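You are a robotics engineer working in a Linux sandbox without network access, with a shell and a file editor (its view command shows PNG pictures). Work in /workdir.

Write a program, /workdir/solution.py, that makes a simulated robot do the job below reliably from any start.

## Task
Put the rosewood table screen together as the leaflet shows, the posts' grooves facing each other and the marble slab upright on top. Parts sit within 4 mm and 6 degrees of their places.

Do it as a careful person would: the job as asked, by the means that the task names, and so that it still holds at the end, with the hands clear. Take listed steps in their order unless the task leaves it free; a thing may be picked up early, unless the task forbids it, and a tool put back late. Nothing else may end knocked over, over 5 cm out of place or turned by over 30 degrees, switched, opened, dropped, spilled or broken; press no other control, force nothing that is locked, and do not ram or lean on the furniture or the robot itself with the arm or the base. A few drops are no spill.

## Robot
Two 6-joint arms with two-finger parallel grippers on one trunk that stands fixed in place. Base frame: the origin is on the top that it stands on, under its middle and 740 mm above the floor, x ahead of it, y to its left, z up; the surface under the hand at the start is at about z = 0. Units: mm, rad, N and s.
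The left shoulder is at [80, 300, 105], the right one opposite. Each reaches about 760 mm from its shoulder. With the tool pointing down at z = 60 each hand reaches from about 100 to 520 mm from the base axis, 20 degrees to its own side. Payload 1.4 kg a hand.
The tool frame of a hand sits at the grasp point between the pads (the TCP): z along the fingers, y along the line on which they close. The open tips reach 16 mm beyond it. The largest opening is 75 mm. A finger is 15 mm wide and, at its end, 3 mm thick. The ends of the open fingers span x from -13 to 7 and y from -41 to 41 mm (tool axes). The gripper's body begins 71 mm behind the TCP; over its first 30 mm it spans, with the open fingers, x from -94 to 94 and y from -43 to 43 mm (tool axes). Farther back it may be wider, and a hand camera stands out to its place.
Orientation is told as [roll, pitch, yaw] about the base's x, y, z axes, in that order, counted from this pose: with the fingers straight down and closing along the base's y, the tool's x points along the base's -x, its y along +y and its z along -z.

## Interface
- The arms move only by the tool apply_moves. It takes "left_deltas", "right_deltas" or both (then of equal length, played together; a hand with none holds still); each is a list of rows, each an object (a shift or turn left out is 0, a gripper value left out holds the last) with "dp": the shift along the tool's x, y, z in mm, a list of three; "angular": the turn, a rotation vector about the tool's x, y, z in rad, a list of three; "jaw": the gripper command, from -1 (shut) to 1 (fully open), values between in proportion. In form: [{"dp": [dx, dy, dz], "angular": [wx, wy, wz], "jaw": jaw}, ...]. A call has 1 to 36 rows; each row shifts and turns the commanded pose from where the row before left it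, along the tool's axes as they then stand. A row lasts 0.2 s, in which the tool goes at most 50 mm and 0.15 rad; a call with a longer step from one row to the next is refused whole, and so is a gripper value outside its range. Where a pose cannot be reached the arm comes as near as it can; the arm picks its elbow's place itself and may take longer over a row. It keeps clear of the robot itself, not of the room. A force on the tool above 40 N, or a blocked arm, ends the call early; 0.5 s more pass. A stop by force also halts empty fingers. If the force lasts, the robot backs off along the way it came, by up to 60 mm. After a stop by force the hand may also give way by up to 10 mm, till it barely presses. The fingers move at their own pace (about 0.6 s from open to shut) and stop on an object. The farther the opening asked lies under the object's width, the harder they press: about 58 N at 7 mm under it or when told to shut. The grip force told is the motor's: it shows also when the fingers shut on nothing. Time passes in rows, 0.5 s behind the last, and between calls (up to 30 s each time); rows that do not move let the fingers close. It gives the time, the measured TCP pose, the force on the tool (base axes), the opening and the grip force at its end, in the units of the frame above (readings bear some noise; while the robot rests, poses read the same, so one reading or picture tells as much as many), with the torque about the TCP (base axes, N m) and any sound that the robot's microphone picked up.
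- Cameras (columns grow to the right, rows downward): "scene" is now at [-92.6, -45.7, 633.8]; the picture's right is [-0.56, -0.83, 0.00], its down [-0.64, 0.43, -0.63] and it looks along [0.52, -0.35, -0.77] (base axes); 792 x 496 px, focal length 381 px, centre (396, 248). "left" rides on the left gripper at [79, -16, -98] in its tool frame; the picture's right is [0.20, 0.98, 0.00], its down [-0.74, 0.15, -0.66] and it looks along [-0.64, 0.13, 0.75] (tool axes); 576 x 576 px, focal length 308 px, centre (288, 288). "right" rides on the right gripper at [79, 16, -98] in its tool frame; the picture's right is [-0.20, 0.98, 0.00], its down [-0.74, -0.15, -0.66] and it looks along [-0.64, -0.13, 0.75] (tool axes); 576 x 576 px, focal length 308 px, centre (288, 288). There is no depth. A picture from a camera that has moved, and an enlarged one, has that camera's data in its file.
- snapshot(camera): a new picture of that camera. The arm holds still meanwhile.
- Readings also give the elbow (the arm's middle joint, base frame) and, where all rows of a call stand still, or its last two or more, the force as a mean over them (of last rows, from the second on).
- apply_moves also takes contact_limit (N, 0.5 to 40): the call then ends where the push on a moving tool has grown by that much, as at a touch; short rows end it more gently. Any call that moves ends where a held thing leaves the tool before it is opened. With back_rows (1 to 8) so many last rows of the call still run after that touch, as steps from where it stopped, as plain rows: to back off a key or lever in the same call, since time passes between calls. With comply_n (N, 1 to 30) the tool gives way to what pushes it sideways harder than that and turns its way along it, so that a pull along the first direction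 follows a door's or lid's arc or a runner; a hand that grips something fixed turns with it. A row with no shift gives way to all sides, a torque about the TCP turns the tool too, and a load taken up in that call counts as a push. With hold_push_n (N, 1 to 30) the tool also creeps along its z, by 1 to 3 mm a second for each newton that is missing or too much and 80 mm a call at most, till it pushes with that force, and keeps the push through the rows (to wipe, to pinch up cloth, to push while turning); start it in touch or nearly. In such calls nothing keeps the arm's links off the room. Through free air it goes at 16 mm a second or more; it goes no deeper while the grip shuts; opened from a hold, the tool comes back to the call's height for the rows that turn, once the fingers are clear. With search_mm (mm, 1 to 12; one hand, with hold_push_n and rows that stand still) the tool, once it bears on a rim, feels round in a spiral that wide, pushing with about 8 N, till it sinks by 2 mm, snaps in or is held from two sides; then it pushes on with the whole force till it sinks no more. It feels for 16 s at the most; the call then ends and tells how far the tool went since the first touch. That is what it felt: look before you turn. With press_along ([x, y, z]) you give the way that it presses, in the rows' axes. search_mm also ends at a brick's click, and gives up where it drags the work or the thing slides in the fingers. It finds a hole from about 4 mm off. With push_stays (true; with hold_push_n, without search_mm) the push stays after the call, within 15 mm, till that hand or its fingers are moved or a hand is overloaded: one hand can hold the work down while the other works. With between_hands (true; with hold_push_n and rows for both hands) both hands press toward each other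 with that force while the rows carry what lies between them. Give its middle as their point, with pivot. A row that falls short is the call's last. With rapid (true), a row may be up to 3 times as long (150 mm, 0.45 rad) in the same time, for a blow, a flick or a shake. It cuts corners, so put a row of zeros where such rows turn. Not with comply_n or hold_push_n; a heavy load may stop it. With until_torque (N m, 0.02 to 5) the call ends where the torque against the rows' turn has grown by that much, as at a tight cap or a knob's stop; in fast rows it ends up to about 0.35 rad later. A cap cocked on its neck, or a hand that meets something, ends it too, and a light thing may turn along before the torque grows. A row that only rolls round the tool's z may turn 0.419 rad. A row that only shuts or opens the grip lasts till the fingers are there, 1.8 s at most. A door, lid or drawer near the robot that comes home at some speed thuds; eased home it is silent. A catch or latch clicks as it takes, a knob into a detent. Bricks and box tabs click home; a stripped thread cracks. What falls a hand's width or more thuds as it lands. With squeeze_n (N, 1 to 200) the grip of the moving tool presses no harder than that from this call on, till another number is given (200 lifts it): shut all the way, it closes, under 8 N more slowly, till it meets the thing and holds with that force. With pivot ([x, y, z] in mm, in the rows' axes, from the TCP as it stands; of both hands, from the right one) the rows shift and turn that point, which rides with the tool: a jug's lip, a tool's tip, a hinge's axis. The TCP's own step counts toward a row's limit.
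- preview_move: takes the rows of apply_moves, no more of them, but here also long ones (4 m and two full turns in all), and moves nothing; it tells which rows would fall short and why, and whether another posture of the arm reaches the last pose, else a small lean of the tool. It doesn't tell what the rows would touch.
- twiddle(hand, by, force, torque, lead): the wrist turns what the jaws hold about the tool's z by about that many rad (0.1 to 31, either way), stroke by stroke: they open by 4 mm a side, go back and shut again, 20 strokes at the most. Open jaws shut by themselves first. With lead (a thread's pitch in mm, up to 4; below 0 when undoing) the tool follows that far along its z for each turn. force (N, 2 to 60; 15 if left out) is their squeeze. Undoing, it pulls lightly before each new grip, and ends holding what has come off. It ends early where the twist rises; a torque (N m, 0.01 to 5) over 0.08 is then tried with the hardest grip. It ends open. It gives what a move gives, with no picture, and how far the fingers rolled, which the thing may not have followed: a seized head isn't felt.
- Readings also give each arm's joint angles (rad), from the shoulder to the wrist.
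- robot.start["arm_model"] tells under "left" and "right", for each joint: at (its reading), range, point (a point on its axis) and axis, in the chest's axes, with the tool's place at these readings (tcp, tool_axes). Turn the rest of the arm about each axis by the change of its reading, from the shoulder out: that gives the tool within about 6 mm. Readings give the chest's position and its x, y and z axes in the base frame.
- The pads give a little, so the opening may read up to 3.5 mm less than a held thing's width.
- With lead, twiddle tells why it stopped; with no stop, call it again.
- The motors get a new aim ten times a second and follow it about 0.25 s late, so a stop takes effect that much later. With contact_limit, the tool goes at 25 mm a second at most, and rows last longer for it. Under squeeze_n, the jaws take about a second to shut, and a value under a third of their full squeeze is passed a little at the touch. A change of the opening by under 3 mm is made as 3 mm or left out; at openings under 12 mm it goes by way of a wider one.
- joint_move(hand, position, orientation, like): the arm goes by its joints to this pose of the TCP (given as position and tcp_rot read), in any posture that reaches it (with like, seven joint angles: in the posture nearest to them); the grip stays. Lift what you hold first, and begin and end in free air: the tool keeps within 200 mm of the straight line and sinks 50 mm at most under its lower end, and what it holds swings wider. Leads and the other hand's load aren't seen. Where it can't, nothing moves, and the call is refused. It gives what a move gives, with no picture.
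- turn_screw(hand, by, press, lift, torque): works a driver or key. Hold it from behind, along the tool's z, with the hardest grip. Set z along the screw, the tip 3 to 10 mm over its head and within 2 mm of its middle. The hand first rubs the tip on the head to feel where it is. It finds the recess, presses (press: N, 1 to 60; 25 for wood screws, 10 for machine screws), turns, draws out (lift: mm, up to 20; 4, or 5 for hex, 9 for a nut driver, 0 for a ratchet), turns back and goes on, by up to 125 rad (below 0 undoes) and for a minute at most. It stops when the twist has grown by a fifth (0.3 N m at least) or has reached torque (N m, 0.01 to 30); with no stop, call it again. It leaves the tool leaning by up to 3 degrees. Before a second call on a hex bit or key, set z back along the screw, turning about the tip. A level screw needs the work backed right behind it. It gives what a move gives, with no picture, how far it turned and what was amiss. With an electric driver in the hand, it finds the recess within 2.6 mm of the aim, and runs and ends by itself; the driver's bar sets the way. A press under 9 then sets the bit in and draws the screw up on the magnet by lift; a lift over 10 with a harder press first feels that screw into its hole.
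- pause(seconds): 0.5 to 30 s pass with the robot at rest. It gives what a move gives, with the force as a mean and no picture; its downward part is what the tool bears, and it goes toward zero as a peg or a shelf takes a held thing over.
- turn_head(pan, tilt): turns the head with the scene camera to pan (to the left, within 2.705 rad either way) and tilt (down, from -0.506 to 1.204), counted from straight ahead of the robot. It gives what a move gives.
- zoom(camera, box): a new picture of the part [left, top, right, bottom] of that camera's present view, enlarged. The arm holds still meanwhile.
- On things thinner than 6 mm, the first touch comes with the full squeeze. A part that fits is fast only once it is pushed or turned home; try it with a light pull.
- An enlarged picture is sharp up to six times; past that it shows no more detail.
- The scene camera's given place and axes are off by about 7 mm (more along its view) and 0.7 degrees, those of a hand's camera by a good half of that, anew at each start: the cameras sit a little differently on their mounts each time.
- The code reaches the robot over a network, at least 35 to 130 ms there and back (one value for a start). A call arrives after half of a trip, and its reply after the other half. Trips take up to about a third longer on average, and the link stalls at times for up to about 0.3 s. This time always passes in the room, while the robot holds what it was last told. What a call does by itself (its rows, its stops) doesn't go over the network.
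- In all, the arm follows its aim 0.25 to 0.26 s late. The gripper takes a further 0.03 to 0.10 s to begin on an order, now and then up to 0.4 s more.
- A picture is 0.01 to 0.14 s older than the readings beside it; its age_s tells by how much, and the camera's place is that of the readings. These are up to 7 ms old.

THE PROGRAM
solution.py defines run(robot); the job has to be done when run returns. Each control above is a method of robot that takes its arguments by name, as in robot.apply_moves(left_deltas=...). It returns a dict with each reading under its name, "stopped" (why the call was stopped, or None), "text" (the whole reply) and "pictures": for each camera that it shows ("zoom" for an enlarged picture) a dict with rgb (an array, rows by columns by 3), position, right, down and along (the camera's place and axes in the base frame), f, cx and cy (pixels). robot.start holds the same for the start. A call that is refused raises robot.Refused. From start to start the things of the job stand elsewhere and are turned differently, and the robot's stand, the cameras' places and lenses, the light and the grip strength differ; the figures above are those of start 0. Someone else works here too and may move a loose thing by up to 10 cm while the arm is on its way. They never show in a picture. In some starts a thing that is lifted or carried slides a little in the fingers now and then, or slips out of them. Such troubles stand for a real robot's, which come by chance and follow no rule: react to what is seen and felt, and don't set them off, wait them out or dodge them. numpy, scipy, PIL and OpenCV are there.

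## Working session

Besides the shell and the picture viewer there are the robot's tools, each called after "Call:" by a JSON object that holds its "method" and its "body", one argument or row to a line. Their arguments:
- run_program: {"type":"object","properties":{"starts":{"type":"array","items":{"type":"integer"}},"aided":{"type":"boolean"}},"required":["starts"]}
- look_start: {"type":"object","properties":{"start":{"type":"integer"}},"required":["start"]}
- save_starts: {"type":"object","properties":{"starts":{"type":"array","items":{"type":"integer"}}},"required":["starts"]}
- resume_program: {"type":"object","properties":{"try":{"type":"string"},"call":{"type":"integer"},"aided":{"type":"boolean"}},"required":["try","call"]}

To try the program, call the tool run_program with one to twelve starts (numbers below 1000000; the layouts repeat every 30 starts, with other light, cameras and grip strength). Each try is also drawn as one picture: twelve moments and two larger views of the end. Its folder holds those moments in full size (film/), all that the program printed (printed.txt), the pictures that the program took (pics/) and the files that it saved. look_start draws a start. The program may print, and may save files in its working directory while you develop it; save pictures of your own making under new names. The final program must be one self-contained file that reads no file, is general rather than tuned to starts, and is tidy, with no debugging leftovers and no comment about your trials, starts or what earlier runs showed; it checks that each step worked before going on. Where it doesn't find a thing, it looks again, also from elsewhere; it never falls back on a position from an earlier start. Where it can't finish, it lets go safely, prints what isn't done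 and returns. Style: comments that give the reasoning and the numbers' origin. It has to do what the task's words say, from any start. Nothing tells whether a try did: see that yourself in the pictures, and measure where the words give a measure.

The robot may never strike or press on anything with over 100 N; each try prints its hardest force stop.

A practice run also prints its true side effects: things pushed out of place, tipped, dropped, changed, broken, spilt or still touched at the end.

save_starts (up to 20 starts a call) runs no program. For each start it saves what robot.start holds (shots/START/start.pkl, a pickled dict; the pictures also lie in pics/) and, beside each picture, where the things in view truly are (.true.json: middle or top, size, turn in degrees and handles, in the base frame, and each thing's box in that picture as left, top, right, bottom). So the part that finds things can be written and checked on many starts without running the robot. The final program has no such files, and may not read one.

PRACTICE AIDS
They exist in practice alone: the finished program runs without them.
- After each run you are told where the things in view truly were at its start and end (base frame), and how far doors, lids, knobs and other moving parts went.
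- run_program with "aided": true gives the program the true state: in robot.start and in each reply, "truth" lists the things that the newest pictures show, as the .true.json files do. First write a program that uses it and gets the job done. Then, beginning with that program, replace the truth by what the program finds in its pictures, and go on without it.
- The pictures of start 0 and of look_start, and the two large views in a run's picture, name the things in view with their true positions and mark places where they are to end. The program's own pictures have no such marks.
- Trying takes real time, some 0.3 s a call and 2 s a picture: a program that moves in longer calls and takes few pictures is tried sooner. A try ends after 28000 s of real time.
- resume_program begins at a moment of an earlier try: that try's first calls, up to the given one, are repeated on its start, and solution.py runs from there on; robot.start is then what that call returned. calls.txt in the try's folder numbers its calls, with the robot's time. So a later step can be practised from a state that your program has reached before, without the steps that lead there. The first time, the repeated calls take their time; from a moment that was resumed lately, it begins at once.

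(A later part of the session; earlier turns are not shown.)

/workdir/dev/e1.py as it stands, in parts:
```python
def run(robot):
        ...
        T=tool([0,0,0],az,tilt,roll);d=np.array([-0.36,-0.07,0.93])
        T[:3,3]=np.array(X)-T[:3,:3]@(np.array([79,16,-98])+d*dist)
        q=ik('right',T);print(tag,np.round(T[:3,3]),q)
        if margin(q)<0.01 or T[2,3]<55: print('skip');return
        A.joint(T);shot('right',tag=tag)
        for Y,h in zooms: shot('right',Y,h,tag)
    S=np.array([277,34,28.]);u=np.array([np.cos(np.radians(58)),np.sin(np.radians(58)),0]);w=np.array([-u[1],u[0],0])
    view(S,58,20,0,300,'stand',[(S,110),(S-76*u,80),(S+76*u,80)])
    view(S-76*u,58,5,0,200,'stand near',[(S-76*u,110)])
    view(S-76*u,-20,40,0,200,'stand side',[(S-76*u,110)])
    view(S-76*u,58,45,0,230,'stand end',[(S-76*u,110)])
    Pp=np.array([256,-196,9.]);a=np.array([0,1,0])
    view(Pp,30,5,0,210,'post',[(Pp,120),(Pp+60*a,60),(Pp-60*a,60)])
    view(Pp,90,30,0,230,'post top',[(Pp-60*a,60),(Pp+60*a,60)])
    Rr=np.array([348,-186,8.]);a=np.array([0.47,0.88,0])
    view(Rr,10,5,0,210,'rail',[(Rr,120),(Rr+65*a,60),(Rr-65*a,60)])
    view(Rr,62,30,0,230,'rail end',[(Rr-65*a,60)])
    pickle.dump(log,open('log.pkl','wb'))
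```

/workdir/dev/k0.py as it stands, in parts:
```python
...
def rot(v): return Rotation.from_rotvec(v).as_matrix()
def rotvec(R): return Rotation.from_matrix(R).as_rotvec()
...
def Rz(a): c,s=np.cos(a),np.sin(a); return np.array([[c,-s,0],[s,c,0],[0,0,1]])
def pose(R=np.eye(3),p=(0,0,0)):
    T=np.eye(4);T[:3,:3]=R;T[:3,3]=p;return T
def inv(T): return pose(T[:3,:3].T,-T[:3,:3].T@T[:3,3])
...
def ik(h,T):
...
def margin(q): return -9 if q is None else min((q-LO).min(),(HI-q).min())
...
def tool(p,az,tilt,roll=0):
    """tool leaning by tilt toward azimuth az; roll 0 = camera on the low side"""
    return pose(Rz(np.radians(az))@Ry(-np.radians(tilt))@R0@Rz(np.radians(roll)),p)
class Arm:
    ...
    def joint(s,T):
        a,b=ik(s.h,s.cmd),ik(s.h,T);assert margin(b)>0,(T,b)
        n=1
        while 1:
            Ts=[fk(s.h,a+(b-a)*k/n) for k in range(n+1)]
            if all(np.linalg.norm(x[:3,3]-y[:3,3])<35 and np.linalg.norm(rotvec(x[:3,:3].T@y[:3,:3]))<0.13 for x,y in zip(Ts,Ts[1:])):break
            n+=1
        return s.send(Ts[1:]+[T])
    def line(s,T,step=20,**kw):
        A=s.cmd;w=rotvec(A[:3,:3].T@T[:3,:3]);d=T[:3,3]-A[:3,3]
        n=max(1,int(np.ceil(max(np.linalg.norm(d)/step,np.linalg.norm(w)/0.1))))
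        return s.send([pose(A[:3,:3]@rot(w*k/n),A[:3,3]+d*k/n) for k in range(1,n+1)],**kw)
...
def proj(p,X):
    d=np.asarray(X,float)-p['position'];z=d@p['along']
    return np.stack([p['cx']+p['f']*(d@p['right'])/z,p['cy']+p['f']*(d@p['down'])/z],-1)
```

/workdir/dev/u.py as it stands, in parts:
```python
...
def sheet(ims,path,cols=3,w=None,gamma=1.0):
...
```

View /workdir/pics/a.png

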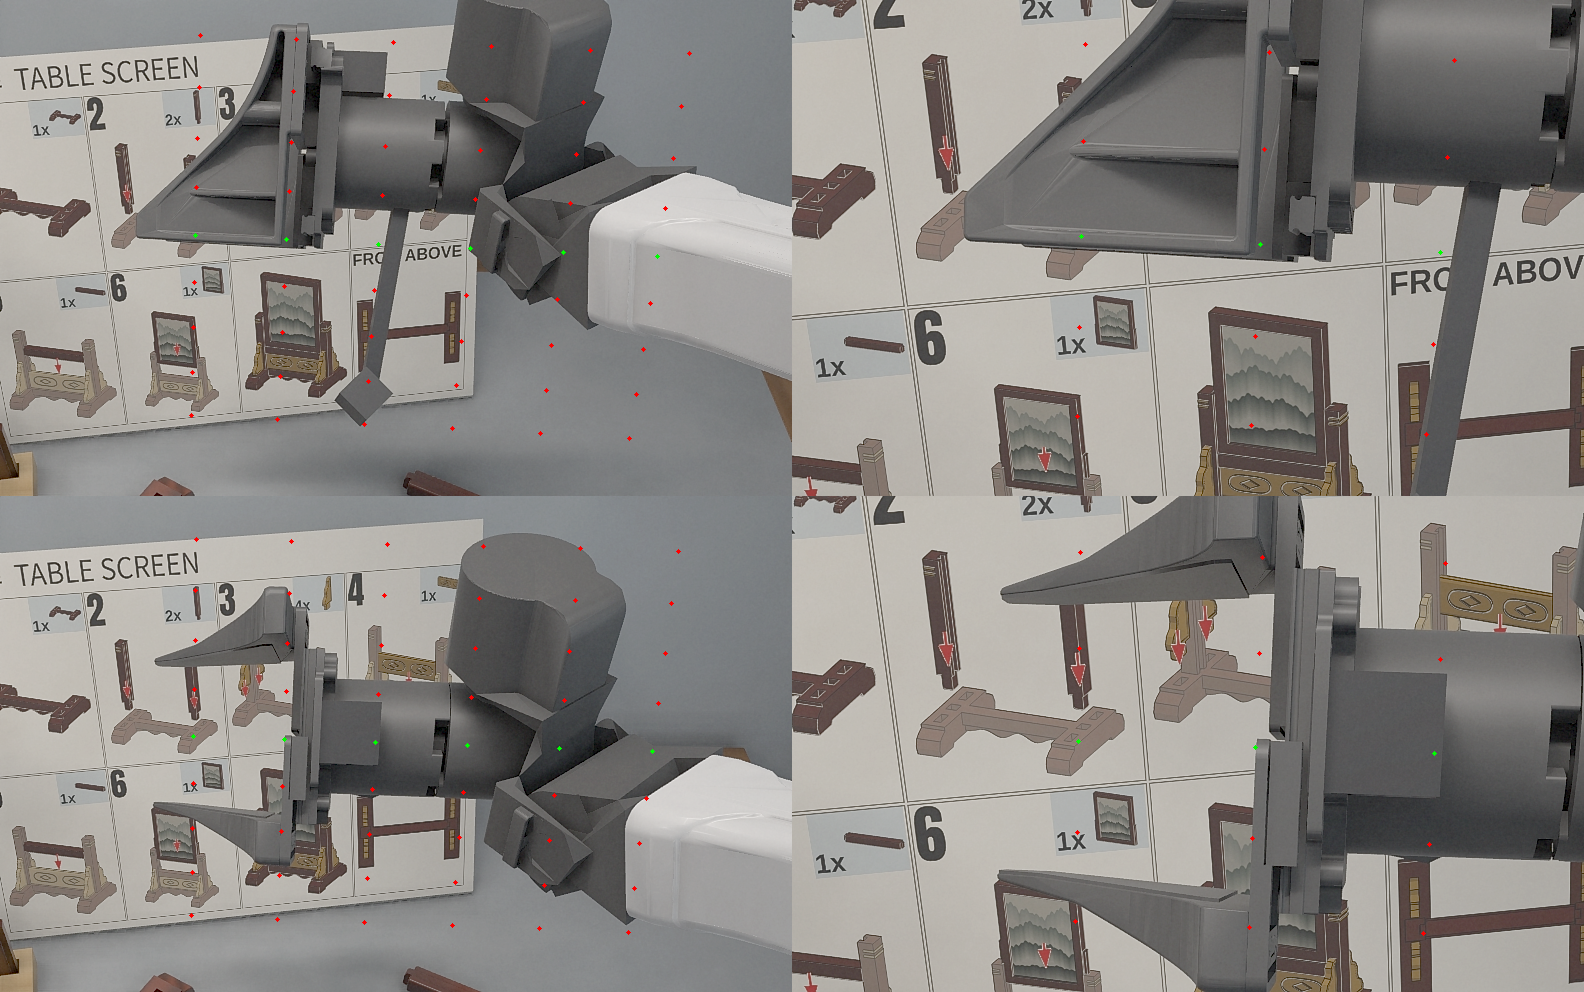

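View /workdir/pics/b.png

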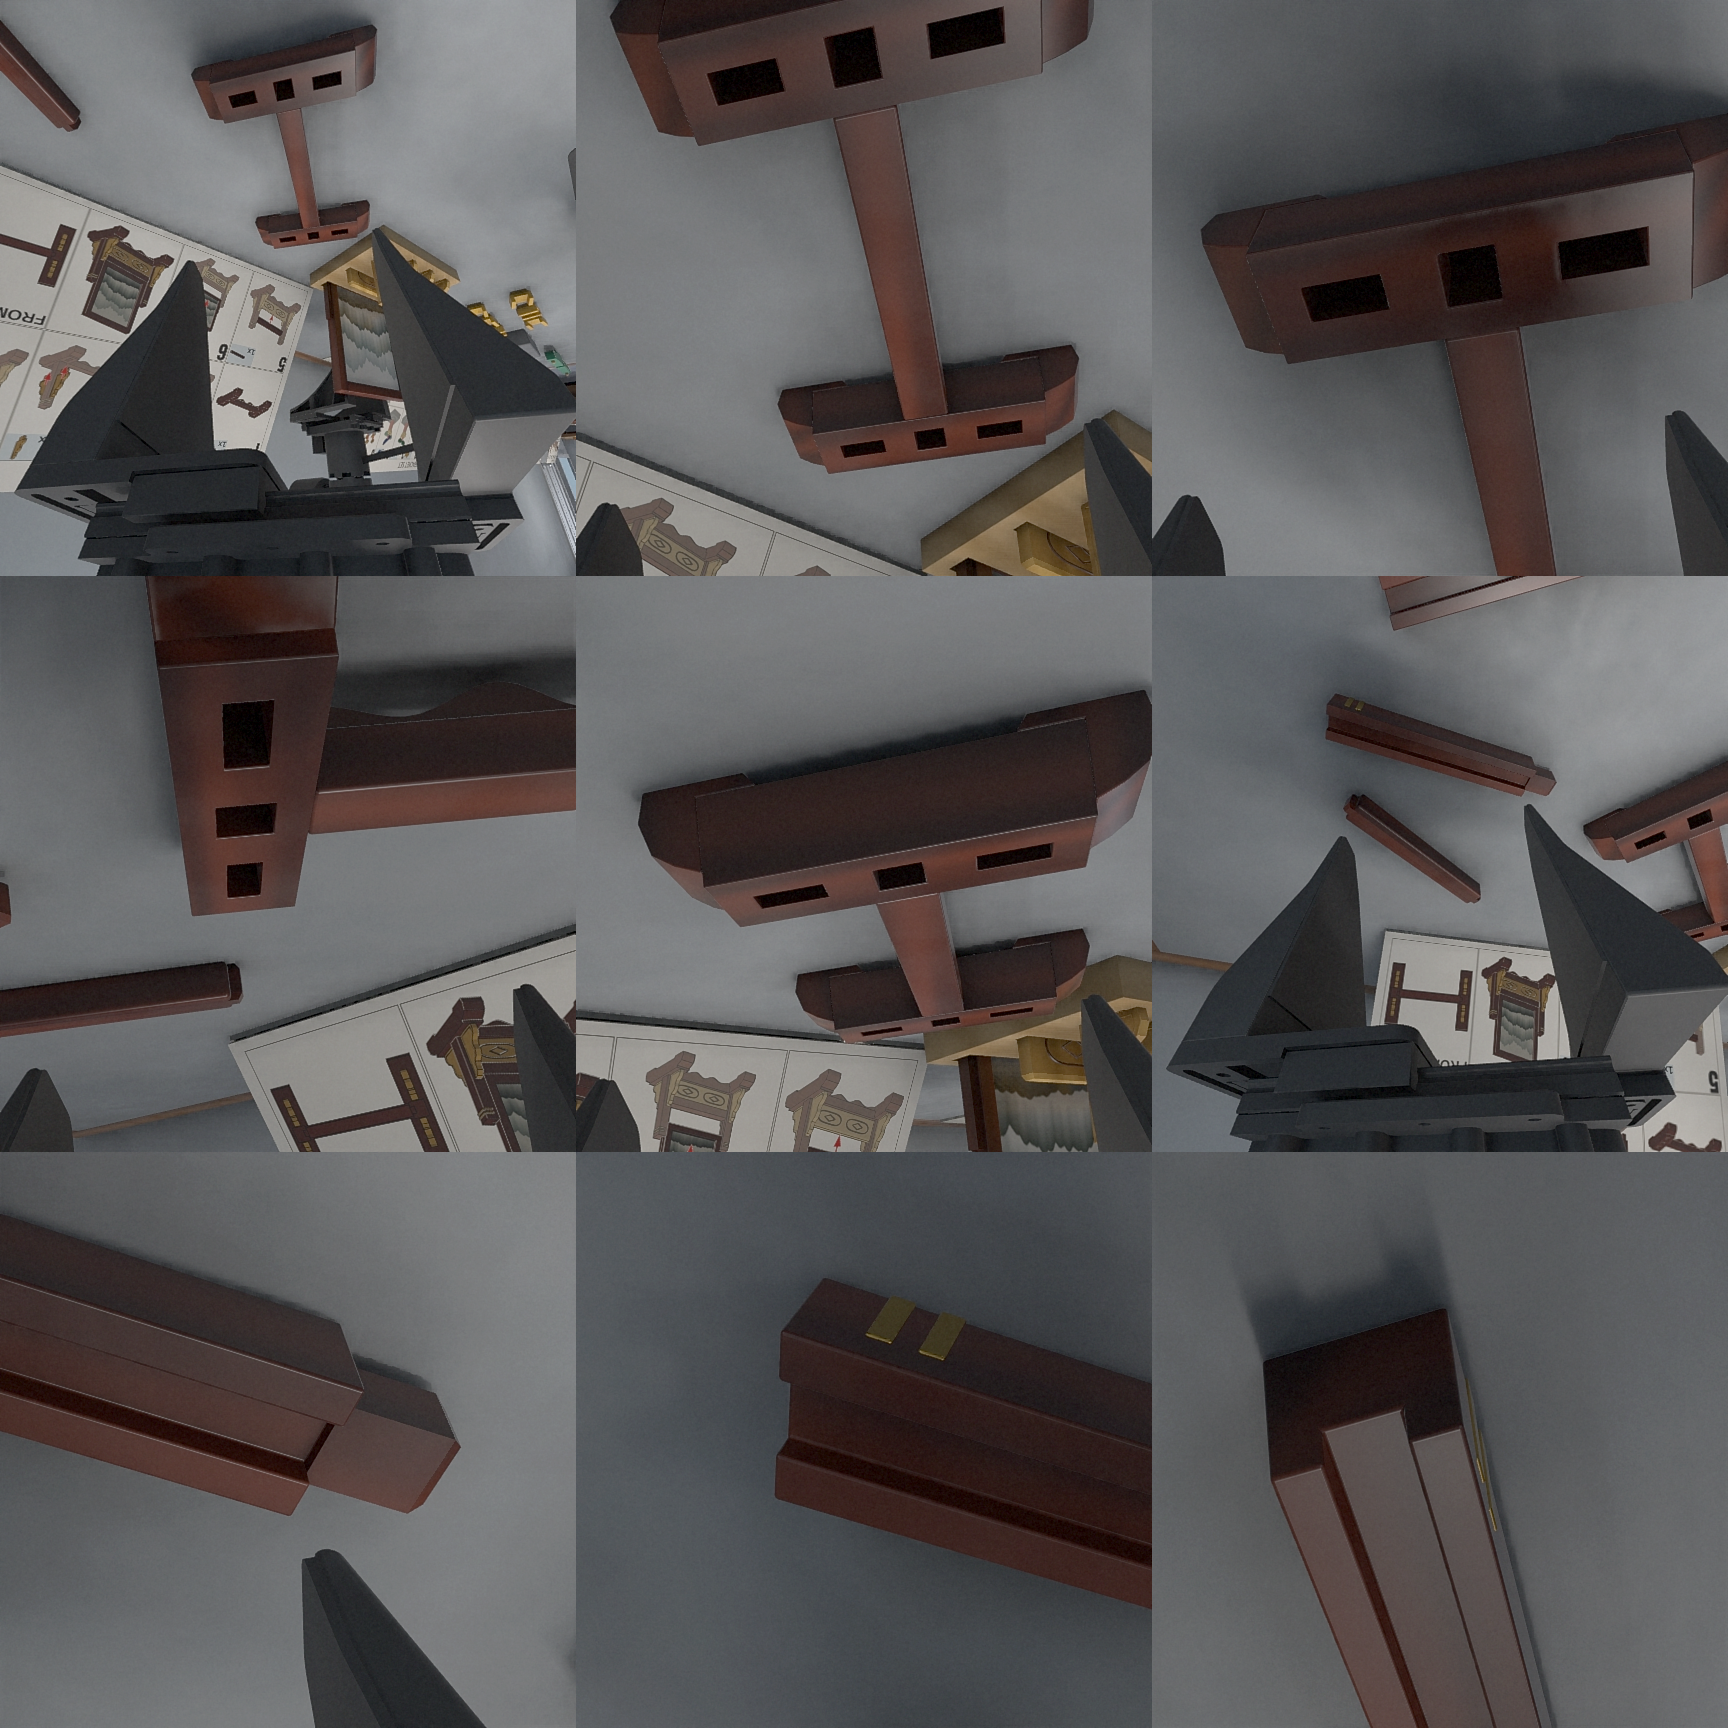

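```bash
cd /workdir/dev; cat > v0.py <<'E'
from k0 import *
import cv2
from scipy.spatial import ConvexHull
def box(x0,x1,y0,y1,z0,z1): return np.array([[x,y,z] for x in(x0,x1) for y in(y0,y1) for z in(z0,z1)],float)
def prism(pts,axis,a,b): return np.array([np.insert(np.array(p,float),axis,c) for c in(a,b) for p in pts])
def mir(v,axis): v=v.copy();v[:,axis]*=-1;return v
def planes(v):
    out=[]
    for e in ConvexHull(v).equations:
        if not any(np.abs(e-o).max()<1e-5 for o in out): out.append(e)
    return np.array(out)
def stack(pl):
    F=max(len(p) for p in pl);return np.array([np.vstack([p]+[p[:1]]*(F-len(p))) for p in pl])
def inside(PL,X): return ((np.einsum('sfk,nk->nsf',PL[...,:3],X)+PL[...,3]).max(2)<0).any(1)
def hits(PL,X,eye,far=1.0):
    """segment eye -> eye+far*(X-eye) meets a solid"""
    a=PL[...,:3]@eye+PL[...,3];b=((X-eye)@PL[...,:3].reshape(-1,3).T).reshape(len(X),*PL.shape[:2])
    b[np.abs(b)<1e-9]=1e-9;t=-a/b
    return (np.maximum(np.where(b<0,t,-9).max(2),0)<np.minimum(np.where(b>0,t,9).min(2),far)).any(1)
class Shape:
    def __init__(s,solids,holes=(),step=2.0):
        s.solids=list(solids);s.holes=list(holes);al=s.solids+s.holes;pl=[planes(v) for v in al]
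        s.PL=stack(pl[:len(solids)]);HP=stack(pl[len(solids):]) if holes else None
        V=np.vstack(al);idx=[];off=0
        for v,p in zip(al,pl):
            on=np.abs(v@p[:,:3].T+p[:,3])<1e-5
            for i in range(len(v)):
                for j in range(i):
                    L=np.linalg.norm(v[i]-v[j])
                    if (on[i]&on[j]).sum()>=2 and L>2.5:
                        n=max(1,int(round((L-1.5)/step)))
                        for t in (0.75+(np.arange(n)+.5)/n*(L-1.5))/L: idx.append((off+i,off+j,t))
            off+=len(v)
        idx=np.array(idx);s.i,s.j,s.t=idx[:,0].astype(int),idx[:,1].astype(int),idx[:,2]
        P,D=s.pts(V)
        a=np.cross(D,[0.31,0.57,0.76]);a/=np.linalg.norm(a,axis=1)[:,None];b=np.cross(D,a)
        fr=0;K=36
        for w in np.arange(K)*2*np.pi/K:
            X=P+0.1*(np.cos(w)*a+np.sin(w)*b);m=inside(s.PL,X)
            if holes: m&=~inside(HP,X)
            fr=fr+m/K
        k=(np.abs(fr-.5)>0.06)&(fr>0.05)&(fr<0.9)
        s.i,s.j,s.t,s.fr=s.i[k],s.j[k],s.t[k],fr[k];s.P,s.D=s.pts(V)
    def pts(s,V):
        A,B=V[s.i],V[s.j];D=B-A
        return A+D*s.t[:,None],D/np.linalg.norm(D,axis=1)[:,None]
    def visible(s,eye):
        v=s.P-eye;v/=np.linalg.norm(v,axis=1)[:,None]
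        vis=~hits(s.PL,s.P-0.5*v,eye)
        n=np.cross(v,s.D);sn=np.linalg.norm(n,axis=1);n/=sn[:,None]+1e-9
        side=hits(s.PL,s.P+0.3*n,eye,3).astype(int)-hits(s.PL,s.P-0.3*n,eye,3)
        return vis&(sn>0.3),side
def campose(p):
    R=np.stack([p['right'],p['down'],p['along']],1);U,_,Vt=np.linalg.svd(R);return pose(U@Vt,p['position'])
def pix(p,X): return np.stack([p['cx']-.5+p['f']*X[:,0]/X[:,2],p['cy']-.5+p['f']*X[:,1]/X[:,2]],1)
def app(T,X): return X@T[:3,:3].T+T[:3,3]
def twist(x): return pose(rot(x[3:6]),x[:3])
def feat(p):
    if 'F' not in p:
        I=p['rgb'].astype(np.float32);r,g,b=I[...,0],I[...,1],I[...,2]
        p['F']=cv2.GaussianBlur(np.dstack([(r+g+b)/3,1.2*(r-g),0.8*(g-b)]),(0,0),0.8)
    return p['F']
def measure(p,T,P,D,rng,sig):
    X=app(T,P);u=pix(p,X);d=pix(p,app(T,P+0.5*D))-pix(p,app(T,P-0.5*D));L=np.linalg.norm(d,axis=1);d/=L[:,None]
    n=np.stack([-d[:,1],d[:,0]],1);o=np.arange(-rng,rng+.01,0.5);G=0
    for a in np.linspace(-1,1,5):
        c=u+d*(a*np.minimum(L*0.9,5))[:,None]
        G=G+cv2.remap(feat(p),(c[:,0,None]+o*n[:,0,None]).astype(np.float32),(c[:,1,None]+o*n[:,1,None]).astype(np.float32),cv2.INTER_LINEAR,borderMode=cv2.BORDER_REPLICATE)/5
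    g=np.linalg.norm(G[:,4:]-G[:,:-4],axis=2)/2;o=o[2:-2]
    pk=np.zeros_like(g,bool);pk[:,1:-1]=(g[:,1:-1]>g[:,2:])&(g[:,1:-1]>=g[:,:-2])
    k=np.clip((g*pk*np.exp(-.5*(o/sig)**2)).argmax(1),1,len(o)-2);r=np.arange(len(k))
    a,b,c=g[r,k-1],g[r,k],g[r,k+1];e=o[k]+0.25*np.clip((a-c)/(a-2*b+c-1e-6),-1,1)
    H,W=p['rgb'].shape[:2];ok=(u[:,0]>3)&(u[:,0]<W-4)&(u[:,1]>3)&(u[:,1]<H-4)&(X[:,2]>20)&pk[r,k]
    return u+e[:,None]*n,n,ok*b*b/(b*b+9),e
def draw(p,sh,T,col=(0,255,0),im=None):
    im=(255*(p['rgb']/255.)**0.6).astype(np.uint8).copy() if im is None else im
    v,side=sh.visible(inv(T)[:3,3]);X=app(T,sh.P[v])
    for u in pix(p,X[X[:,2]>10]):
        if abs(u).max()<3000: cv2.circle(im,(int(u[0]*16),int(u[1]*16)),12,col,-1,cv2.LINE_AA,4)
    return im
def coarse(p,sh,T,rng):
    """best image shift and turn"""
    F=cv2.GaussianBlur(feat(p),(0,0),1.2);gx=cv2.Sobel(F,-1,1,0)/8;gy=cv2.Sobel(F,-1,0,1)/8;best=(0,T)
    v,_=sh.visible(inv(T)[:3,3]);P,D=sh.P[v],sh.D[v];c=app(T,P).mean(0);H,W=F.shape[:2]
    M=[np.pad(np.tanh(np.linalg.norm(gx*np.cos(a)+gy*np.sin(a),axis=2)/4),rng) for a in np.arange(12)*np.pi/12]
    for w in np.radians([-3,-1.5,0,1.5,3]):
      for sc in (0.96,0.98,1,1.02,1.04):
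        A=pose(p=c*sc)@pose(rot(c/np.linalg.norm(c)*w))@pose(p=-c)@T
        u=pix(p,app(A,P));d=pix(p,app(A,P+D))-u;b=np.round((np.arctan2(d[:,1],d[:,0])+np.pi/2)/np.pi*12).astype(int)%12;S=0
        for (x,y),k in zip(np.round(u).astype(int),b):
            if 0<=x<W and 0<=y<H: S=S+M[k][y:y+2*rng+1,x:x+2*rng+1]
        y,x=np.unravel_index(np.argmax(S),S.shape)
        if S[y,x]>best[0]:
            c2=c+np.array([x-rng,y-rng,0])*c[2]/p['f'];a=np.cross(c,c2)/np.linalg.norm(c)/np.linalg.norm(c2)
            best=(S[y,x],pose(rot(a))@A)
    return best[1]
from scipy.optimize import least_squares
def bundle(make,par,free,groups,sigs=(2,1,.6,.4,.3),prior=3.0,verbose=True):
    """groups: list of [T(cam<-obj), [pics]]"""
    par=dict(par);p0=dict(par)
    for sg in sigs:
        sh=Shape(*make(par));V=lambda q:np.vstack(sum(map(list,make(q)),[]))
        P0=sh.P;dP=[(sh.pts(V({**par,k:par[k]+.01}))[0]-P0)/.01 for k in free];n=len(free)
        Hs=np.zeros((n+6*len(groups),)*2);gs=np.zeros(len(Hs));obs=[]
        for gi,(T,pics) in enumerate(groups):
            v,side=sh.visible(inv(T)[:3,3]);v=np.where(v)[0]
            for p in pics:
                s=p['f']/np.median(app(T,P0[v])[:,2]);q,nn,w,e=measure(p,T,P0[v],sh.D[v],max(4,int(3*sg*s)),max(1,sg*s))
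                k=w>0.05
                if k.sum()>5: obs.append((gi,p,v[k],q[k],nn[k],w[k]*np.where(side[v[k]]!=0,1,.6),s))
        x=np.zeros(len(Hs))
        for it in range(6):
            Hs[:]=0;gs[:]=0;al=[]
            for gi,p,v,q,nn,w,s in obs:
                T=groups[gi][0];P=P0[v]+sum((d[v]*a for d,a in zip(dP,x)),0);X=app(T,P);r=((pix(p,X)-q)*nn).sum(1)
                gX=p['f']/X[:,2:]*np.c_[nn,-(nn*X[:,:2]).sum(1)/X[:,2]];gP=gX@T[:3,:3]
                J=np.zeros((len(v),len(Hs)));J[:,n+6*gi:n+6*gi+6]=np.c_[gP,np.cross(P,gP)]
                for k,d in enumerate(dP): J[:,k]=(gP*d[v]).sum(1)
                c=max(0.5,sg*s*0.6);ww=w/(1+(r/c)**2)**2/(0.3**2+(0.1*s)**2)
                Hs+=J.T@(J*ww[:,None]);gs+=J.T@(ww*r);al.append(np.abs(r)/s)
            for k,nm in enumerate(free): Hs[k,k]+=1/prior**2;gs[k]+=(par[nm]+x[k]-p0[nm])/prior**2
            dx=-np.linalg.solve(Hs+np.diag([0]*n+[.05,.05,.05,200,200,200]*len(groups)),gs);x[:n]+=dx[:n]
            for gi,g in enumerate(groups): g[0]=g[0]@twist(dx[n+6*gi:n+6*gi+6])
        for k,nm in enumerate(free): par[nm]+=x[k]
    if verbose:
        sd=np.sqrt(np.diag(np.linalg.inv(Hs+1e-6*np.eye(len(Hs)))))
        print('median res mm',np.median(np.concatenate(al)).round(3),' '.join(f'{k}={par[k]:.2f}({sd[i]:.2f})' for i,k in enumerate(free)))
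    return par
E
cat > m0.py <<'E'
from v0 import *
def stand(p):
    g=type('o',(),p);S=[];Hh=[]
    x0,x1=g.xi,g.xo
    f=[box(x0,x1,-g.yb,g.yb,g.zb,g.H)]
    e=prism([(g.yb,0),(g.y3,0),(g.y3,g.z3),(g.y2,g.z2),(g.yb,g.z1)],0,x0,x1);pad=box(x0,x1,g.yp,g.yb,0,g.zb)
    f+=[e,mir(e,1),pad,mir(pad,1)]
    h=[box(g.c-g.mx,g.c+g.mx,-g.my,g.my,10,40),box(g.c2-g.bx,g.c2+g.bx,g.b0,g.b1,14,40)];h.append(mir(h[1],1))
    return f+[mir(a,0) for a in f]+[box(-x0,x0,-g.by,g.by,g.bz0,g.bz1)],h+[mir(a,0) for a in h]
STAND=dict(xi=60.,xo=92.,yb=50.,zb=4.,H=28.,y3=64.,z3=10.,y2=60.,z2=18.,z1=23.,yp=38.,c=76.,c2=76.,mx=6.5,my=6.5,bx=5.,b0=18.,b1=38.,by=8.,bz0=15.,bz1=27.)
def post(p):
    g=type('o',(),p)  # z up from the shoulder, groove toward +x
    ten=np.vstack([box(g.t0,g.t1,-g.ty,g.ty,-g.tl+g.ch,0),box(g.t0+g.cw,g.t1-g.cw,-g.ty+g.cw,g.ty-g.cw,-g.tl,-g.tl)[::2]])
    lip=box(g.gf,g.x1,g.gy,g.w,0,g.L)
    return [box(g.x0,g.gf,-g.w,g.w,0,g.L),lip,mir(lip,1),ten],[]
POST=dict(x0=-9.,x1=9.,gf=3.,gy=5.,w=10.,L=125.,t0=-6.,t1=6.,ty=6.,tl=18.,ch=2.,cw=1.5)
def rail(p):
    g=type('o',(),p)
    t=np.vstack([box(g.L,g.T,-g.ty,g.ty,g.tz0+g.ch,g.tz1),box(g.L,g.T-g.cw,-g.ty+g.cw,g.ty-g.cw,g.tz0,g.tz0)[::2]])
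    return [box(-g.L,g.L,-g.w,g.w,0,g.H),t,mir(t,0)],[]
RAIL=dict(L=67.,T=73.5,w=9.,H=16.,ty=4.,tz0=0.5,tz1=15.5,ch=2.,cw=1.2)
E
cat > f1.py <<'E'
from m0 import *; from u import *
np.set_printoptions(precision=2,suppress=True,linewidth=160)
L=pickle.load(open('../runs/006_start3/log.pkl','rb'))
def groups(tags,W,sh):
    G=[]
    for t in tags:
        pics=[e['pic'] for e in L if e['tag']==t]
        if not pics: continue
        T=coarse(pics[0],sh,inv(campose(pics[0]))@W,25);G.append([T,pics])
    return G
def report(G,W):
    for T,p in G:
        E=campose(p[0])@T@inv(W);print('  err',(campose(p[0])@T)[:3,3]-W[:3,3],np.degrees(rotvec(E[:3,:3])))
W=pose(Rz(np.radians(58)),[277,34,0]);G=groups(['stand','stand near','stand side','stand end'],W,Shape(*stand(STAND)))
bundle(stand,STAND,[],G,(3,2))
par=bundle(stand,STAND,[k for k in STAND if k not in('xo',)],G,(2,1.5,1,1,.6,.4,.3));report(G,W)
sh=Shape(*stand(par));ims=[draw(G[i][1][j],sh,G[i][0]) for i,j in((1,1),(2,1),(3,1))]
W=pose(np.array([[0,0,1],[1,0,0],[0,1,0.]]).T@np.diag([1,-1,-1]),[256,-196+53.5,9]);print(W);G=groups(['post','post top'],W,Shape(*post(POST)))
bundle(post,POST,[],G,(3,2))
par=bundle(post,POST,[k for k in POST if k not in('x0','L')],G,(2,1.5,1,1,.6,.4,.3));report(G,W)
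sh=Shape(*post(par));ims+=[draw(G[i][1][j],sh,G[i][0]) for i,j in((0,2),(1,1))]
W=pose(Rz(np.radians(62)),[348,-186,0]);G=groups(['rail','rail end'],W,Shape(*rail(RAIL)))
bundle(rail,RAIL,[],G,(3,2))
par=bundle(rail,RAIL,[k for k in RAIL if k not in('T',)],G,(2,1.5,1,1,.6,.4,.3));report(G,W)
sh=Shape(*rail(par));ims+=[draw(G[i][1][j],sh,G[i][0]) for i,j in((1,1),)]
sheet(ims,'../pics/a.png',3)
E
time python3 f1.py
```

```text
median res mm 0.697 
median res mm 0.097 xi=64.08(0.01) yb=47.69(0.02) zb=3.92(0.02) H=27.55(0.02) y3=63.09(0.04) z3=9.55(0.19) y2=60.68(0.03) z2=17.05(0.05) z1=24.04(0.05) yp=34.63(0.06) c=76.00(3.00) c2=76.00(3.00) mx=6.50(3.00) my=6.50(3.00) bx=5.00(3.00) b0=18.00(3.00) b1=38.00(3.00) by=8.61(0.01) bz0=14.54(0.05) bz1=27.64(0.04)
  err [-13.14   6.04  10.07] [2.53 1.9  0.72]
  err [-9.16  2.7  10.22] [ 2.62  2.15 -0.11]
  err [-21.3    3.94  -0.39] [ 1.42  3.09 -0.55]
  err [-13.16   2.18  11.14] [2.16 1.16 1.35]
[[   0.    -1.     0.   256. ]
 [   0.     0.    -1.  -142.5]
 [   1.     0.     0.     9. ]
 [   0.     0.     0.     1. ]]
median res mm 0.235 
median res mm 0.065 x1=9.20(0.07) gf=3.81(0.06) gy=4.52(0.01) w=9.81(0.01) t0=-10.06(0.14) t1=6.26(0.08) ty=6.02(0.02) tl=18.33(0.11) ch=2.06(0.11) cw=1.63(0.12)
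  err [-8.5   3.93  9.14] [2.89 0.4  1.57]
  err [ 3.57 -1.07 11.66] [ 2.15 -5.38  1.28]
median res mm 0.319 
median res mm 0.051 L=68.18(0.04) w=8.06(0.02) H=15.38(0.13) ty=4.16(0.03) tz0=0.21(1.72) tz1=12.84(0.12) ch=3.29(1.71) cw=1.83(1.03)
  err [-6.69  5.63  6.66] [5.24 4.38 0.76]
  err [-3.64 -7.06 21.88] [ 1.62 -6.11  1.05]
real	0m6.160s
user	0m6.336s
sys	0m0.593s
```

View /workdir/pics/a.png

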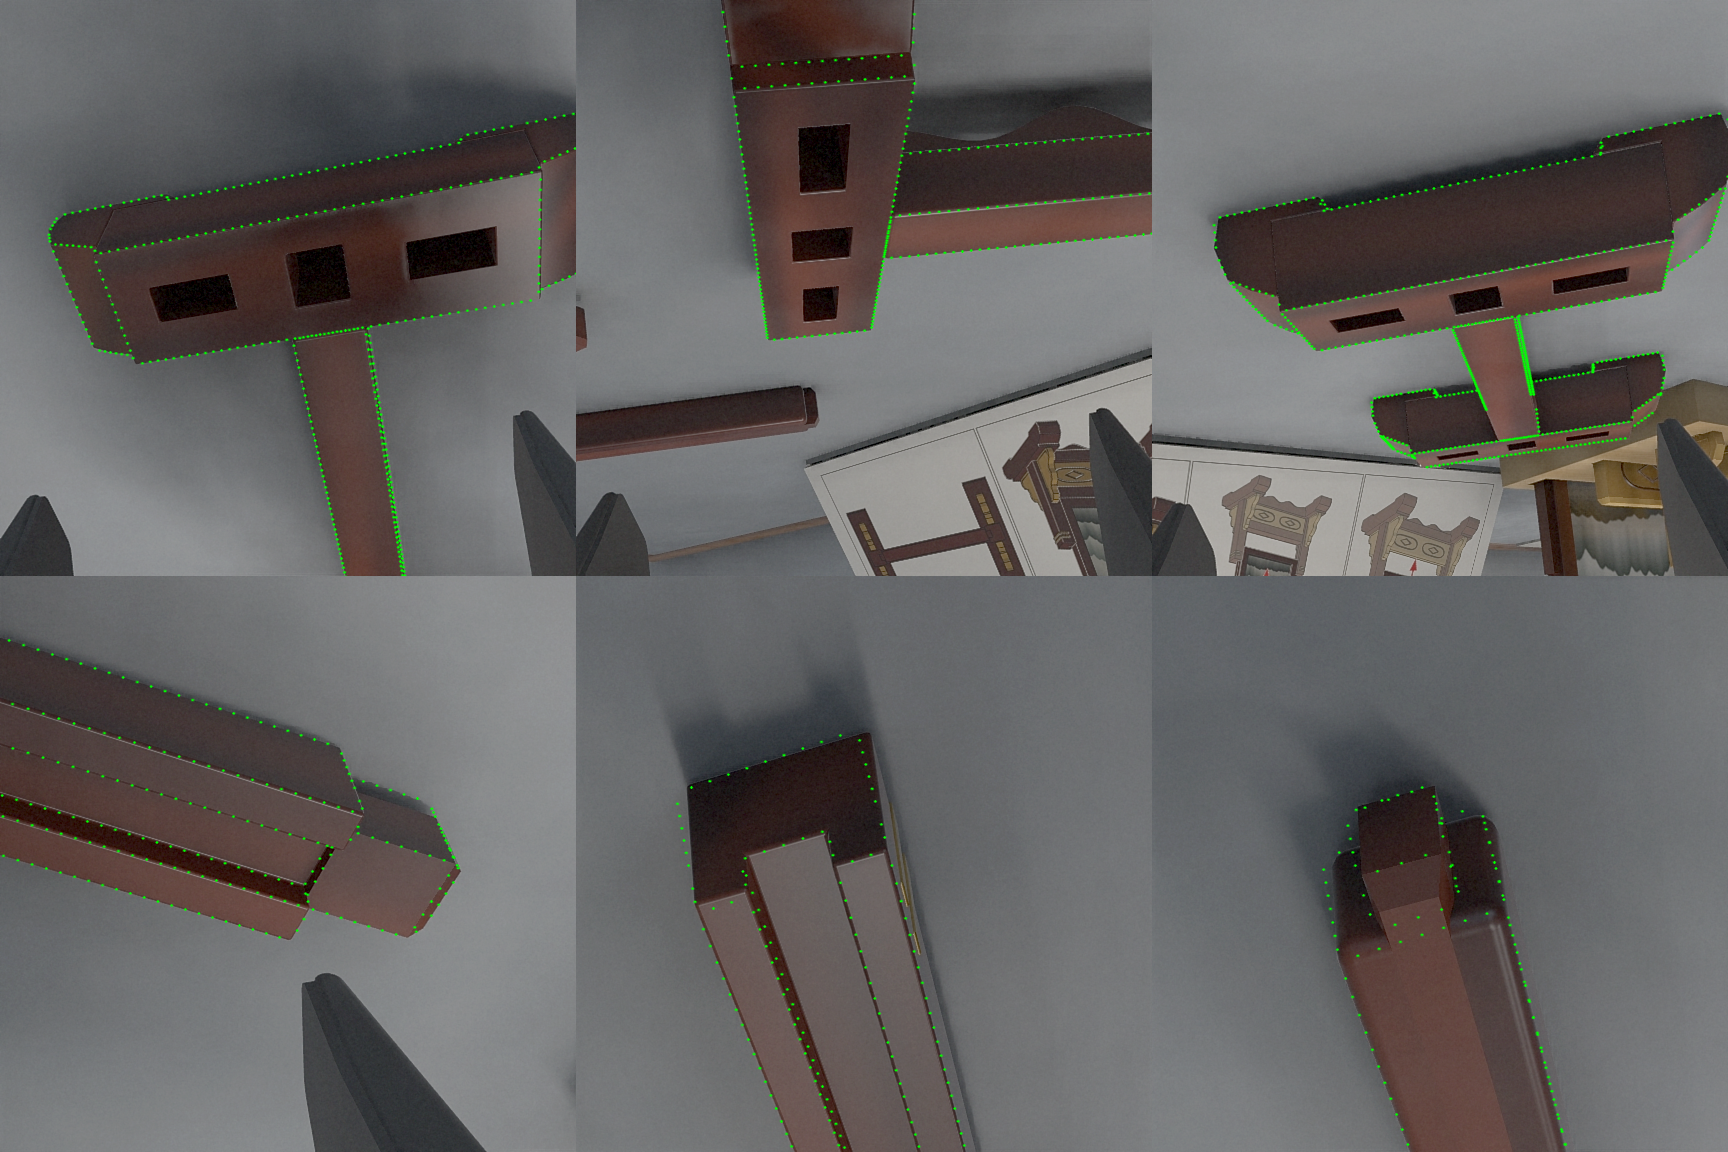

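```bash
cd /workdir; cat > dev/e2.py <<'E'
def run(robot):
    log=[];last={'scene':robot.start['pictures']['scene']}
    def shot(cam,X=None,half=None,tag=''):
        p=robot.snapshot(camera=cam)['pictures'][cam] if X is None else None
        if X is not None:
            u=proj(last[cam],X);W,H=(792,496) if cam=='scene' else (576,576)
            hx,hy=half,half*H/W
            cx=min(max(u[0],hx),W-hx);cy=min(max(u[1],hy),H-hy)
            p=robot.zoom(camera=cam,box=[round(cx-hx),round(cy-hy),round(cx+hx),round(cy+hy)])['pictures']['zoom']
        else: last[cam]=p
        log.append(dict(tag=tag,cam=cam,hand=A.h,pic=p,T=A.T(),cmd=A.cmd.copy(),q=A.last[A.h+'_joint angles'],F=A.last[A.h+'_ft_force'],M=A.last[A.h+'_wrist_torque']))
    def view(X,az,tilt,roll,dist,tag,zooms=(),zmin=55,full=True):
        sy=1 if A.h=='right' else -1
        T=tool([0,0,0],az,tilt,roll);d=np.array([-0.36,-0.07*sy,0.93])
        T[:3,3]=np.array(X)-T[:3,:3]@(np.array([79,16*sy,-98])+d*dist)
        q=ik(A.h,T)
        if margin(q)<0.01 or T[2,3]<zmin or (T[:3,3]+T[:3,:3]@[79,0,-98])[2]<zmin: print(tag,'skip');return
        print(len(log),tag,np.round(T[:3,3]),np.round(q,2))
        A.joint(T);shot(A.h,tag=tag)
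        for Y,h in zooms: shot(A.h,Y,h,tag)
    tr={t['name']:t for t in robot.start['truth']}
    Hd=tr['slotted holder'] if 'slotted holder' in tr else tr['carved panel']
    W=pose(Rz(np.radians(tr['carved panel']['yaw']+90)),tr['carved panel']['centre'][:2]+[0]);w=lambda *x:(W@[*x,1])[:3]
    ya=tr['carved panel']['yaw']+90
    A=Arm(robot,'right')
    A.line(tool([340,-300,150],0,20))
    A.joint(tool([300,-150,230],60,50))
    view(w(-20,-40,50),ya+70,40,0,260,'h0',[(w(-45,-60,50),90),(w(0,-60,30),70),(w(46,-70,60),70)])
    view(w(-45,-60,50),ya+90,50,0,200,'h1',[(w(-45,-60,50),110),(w(46,-70,70),110)])
    view(w(0,0,80),ya+60,40,0,330,'h2',[(w(-45,0,50),90),(w(46,0,100),110)])
    view(w(-45,-20,50),ya+45,30,0,230,'h3',[(w(-45,-20,50),110),(w(0,-20,30),110)])
    view(w(46,-60,120),ya+90,55,0,260,'h4',[(w(46,-60,150),70),(w(46,-70,70),70)])
    for X in (w(-45,0,50),w(0,0,30),w(46,0,100)): shot('scene',X,66,'hs')
    A.joint(tool([300,-200,230],60,50))
    S=np.array(tr['screen stand']['centre'],float);rng=np.random.default_rng(1);k=0
    rad=np.degrees(np.arctan2(S[1]+300,S[0]-60))
    while k<36:
        az=rad+rng.uniform(-100,60);tilt=rng.uniform(0,60);roll=rng.uniform(-70,70);dist=rng.uniform(190,420);n=len(log)
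        T=tool([0,0,0],az,tilt,roll);T[:3,3]=S-T[:3,:3]@(np.array([79,16,-98])+np.array([-0.36,-0.07,0.93])*dist)
        q=ik('right',T)
        if margin(q)<0.02 or T[2,3]<90 or T[1,3]>S[1]+30 or T[0,3]>400: continue
        view(S,az,tilt,roll,dist,f's{k}',zmin=90);k+=len(log)>n
    pickle.dump(log,open('log.pkl','wb'))
E
cat dev/k0.py dev/e2.py > solution.py
```

```text
(no output)
```

Call:
{"method": "run_program", "body": {
  "starts": [8],
  "aided": true
}}

```text
start 8: the program ran to its end; ended at 117 s after 99 calls; force stops 0; side effects: none; picture: runs/007_start8/film.png
truly, at the start (base frame, mm): screen stand middle [273.0, -202.0, 14.0], turned 74.0 degrees; grooved post middle [174.0, -445.0, 9.0], turned 62.0 degrees; grooved post middle [390.0, -440.0, 9.0], turned 94.0 degrees; carved bracket middle [306.0, 103.0, 46.0], turned -178.0 degrees; carved bracket middle [307.0, 63.0, 46.0], turned -178.0 degrees; carved bracket middle [308.0, 23.0, 46.0], turned -178.0 degrees; carved bracket middle [309.0, -17.0, 46.0], turned -178.0 degrees; carved panel middle [355.0, 44.0, 25.0], turned -88.0 degrees; cross rail middle [116.0, -108.0, 8.0], turned -68.0 degrees; marble slab middle [401.0, 46.0, 89.0], turned -88.0 degrees; small block middle [378.0, 275.0, 11.0], turned 10.0 degrees; large cap block middle [413.0, 360.0, 18.0], turned -82.0 degrees; leaflet middle [532.0, -305.0, 133.0], turned -89.0 degrees; small block middle [388.0, 210.0, 11.0], turned -76.0 degrees; small block middle [306.0, 307.0, 11.0], turned -87.0 degrees; small block middle [306.0, 239.0, 11.0], turned -99.0 degrees
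truly, at the end (base frame, mm): screen stand middle [273.0, -202.0, 14.0], turned 74.0 degrees; grooved post middle [174.0, -445.0, 9.0], turned 62.0 degrees; grooved post middle [390.0, -440.0, 9.0], turned 94.0 degrees; carved bracket middle [306.0, 103.0, 46.0], turned -178.0 degrees; carved bracket middle [307.0, 63.0, 46.0], turned -178.0 degrees; carved bracket middle [308.0, 23.0, 46.0], turned -178.0 degrees; carved bracket middle [309.0, -17.0, 46.0], turned -178.0 degrees; carved panel middle [355.0, 44.0, 25.0], turned -88.0 degrees; cross rail middle [116.0, -108.0, 8.0], turned -68.0 degrees; marble slab middle [401.0, 46.0, 89.0], turned -88.0 degrees; small block middle [378.0, 275.0, 11.0], turned 10.0 degrees; large cap block middle [413.0, 360.0, 18.0], turned -82.0 degrees; small block middle [388.0, 210.0, 11.0], turned -76.0 degrees; small block middle [306.0, 307.0, 11.0], turned -87.0 degrees; small block middle [306.0, 239.0, 11.0], turned -99.0 degrees; small block middle [306.0, 375.0, 11.0], turned -6.0 degrees
. -98. 214.] [ 0.66 -0.32  1.83  0.97  0.27  0.33]
10 h3 [269. -22. 148.] [ 0.94 -0.02  1.8   0.85 -0.06 -0.11]
13 h4 [ 405. -141.  191.] [0.14 0.28 1.39 1.33 0.95 1.39]
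19 s0 [ 250. -303.  106.] [-0.45 -0.22  2.16  1.42  0.73  1.8 ]
20 s1 [ 172. -250.   90.] [-0.21 -1.4   2.66  1.11  0.51  0.24]
21 s2 [ 266. -230.   93.] [ 0.18 -0.32  2.22  1.    0.37  0.74]
22 s3 [ 239. -216.  133.] [ 0.29 -0.37  2.09  1.17  0.06 -0.43]
23 s4 [ 266. -209.  128.] [ 0.36 -0.06  1.87  1.28  0.04 -0.15]
24 s5 [ 233. -189.  123.] [ 0.56 -0.42  2.16  1.18 -0.24 -1.27]
25 s6 [ 158. -224.  198.] [ 0.3  -0.79  2.04  1.46  0.09 -0.71]
26 s7 [ 244. -240.  125.] [ 0.24 -0.42  2.15  1.14  0.23  0.57]
27 s8 [ 270. -221.  106.] [ 0.39 -0.32  2.15  1.19  0.22  1.66]
28 s9 [ 223. -204.  126.] [ 0.82 -0.41  2.17  1.13 -0.29  0.11]
29 s10 [ 238. -185.  176.] [ 0.4  -0.32  1.89  1.42 -0.04 -1.38]
30 s11 [ 185. -252.  174.] [ 0.46 -0.7   2.08  1.36  0.01  0.31]
31 s12 [ 209. -190.  122.] [ 0.99 -0.36  2.17  1.18 -0.47 -0.32]
32 s13 [ 163. -198.  195.] [ 0.7  -0.69  2.    1.46 -0.17 -1.13]
33 s14 [ 219. -294.  106.] [-0.52 -0.47  2.32  1.32  0.77  1.37]
34 s15 [ 253. -188.  111.] [ 0.6  -0.15  2.01  1.18 -0.26 -0.65]
35 s16 [ 154. -202.  124.] [ 1.49 -0.51  2.29  1.39 -0.72 -0.78]
36 s17 [ 233. -263.  160.] [ 0.3  -0.61  2.12  1.32  0.16  1.36]
37 s18 [ 194. -177.   93.] [ 1.32 -0.22  2.29  1.16 -0.79 -0.63]
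38 s19 [ 229. -221.   90.] [ 0.75 -0.87  2.58  0.83 -0.14  0.86]
39 s20 [ 272. -206.  103.] [ 0.29 -0.1   2.    1.19 -0.03 -0.92]
40 s21 [ 142. -206.  162.] [ 1.22 -0.71  2.14  1.47 -0.5  -1.05]
41 s22 [ 196. -229.  180.] [ 0.74 -0.51  1.99  1.41 -0.18  0.21]
42 s23 [ 233. -268.  132.] [ 0.07 -0.66  2.26  1.22  0.37  1.38]
43 s24 [ 219. -257.  196.] [ 0.38 -0.43  1.86  1.5   0.07  0.72]
44 s25 [ 232. -191.  121.] [ 0.57 -0.59  2.28  1.17 -0.25 -1.89]
45 s26 [ 267. -211.  137.] [ 0.56 -0.11  1.88  1.33 -0.01  0.84]
46 s27 [ 225. -220.  177.] [ 0.55 -0.29  1.85  1.42 -0.06  0.18]
47 s28 [ 266. -253.  170.] [ 0.31 -0.38  1.95  1.43  0.15  1.76]
48 s29 [ 189. -256.  108.] [-0.44 -0.92  2.51  1.15  0.66  0.22]
49 s30 [ 260. -226.   93.] [ 0.29 -0.48  2.33  1.01  0.34  1.41]
50 s31 [ 244. -195.  160.] [ 0.47 -0.13  1.8   1.41 -0.06 -0.47]
51 s32 [ 190. -243.  188.] [ 0.23 -0.56  1.96  1.44  0.15 -0.04]
52 s33 [ 165. -209.  168.] [ 0.8  -0.72  2.12  1.36 -0.26 -0.81]
53 s34 [ 164. -262.  156.] [-0.35 -0.85  2.24  1.42  0.51  0.25]
54 s35 [ 258. -195.  107.] [ 0.6  -0.14  2.03  1.12 -0.18 -0.11]
```

```bash
cd /workdir/dev; python3 -c "
from k0 import *; from u import *
L=pickle.load(open('../runs/007_start8/log.pkl','rb'))
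print([(i,e['tag']) for i,e in enumerate(L[:20])])
sheet([L[k]['pic']['rgb'] for k in (0,1,2,3,5,6,11,14,15)],'../pics/b.png',3,gamma=0.7)
"
```

```text
[(0, 'h0'), (1, 'h0'), (2, 'h0'), (3, 'h0'), (4, 'h1'), (5, 'h1'), (6, 'h1'), (7, 'h2'), (8, 'h2'), (9, 'h2'), (10, 'h3'), (11, 'h3'), (12, 'h3'), (13, 'h4'), (14, 'h4'), (15, 'h4'), (16, 'hs'), (17, 'hs'), (18, 'hs'), (19, 's0')]
```

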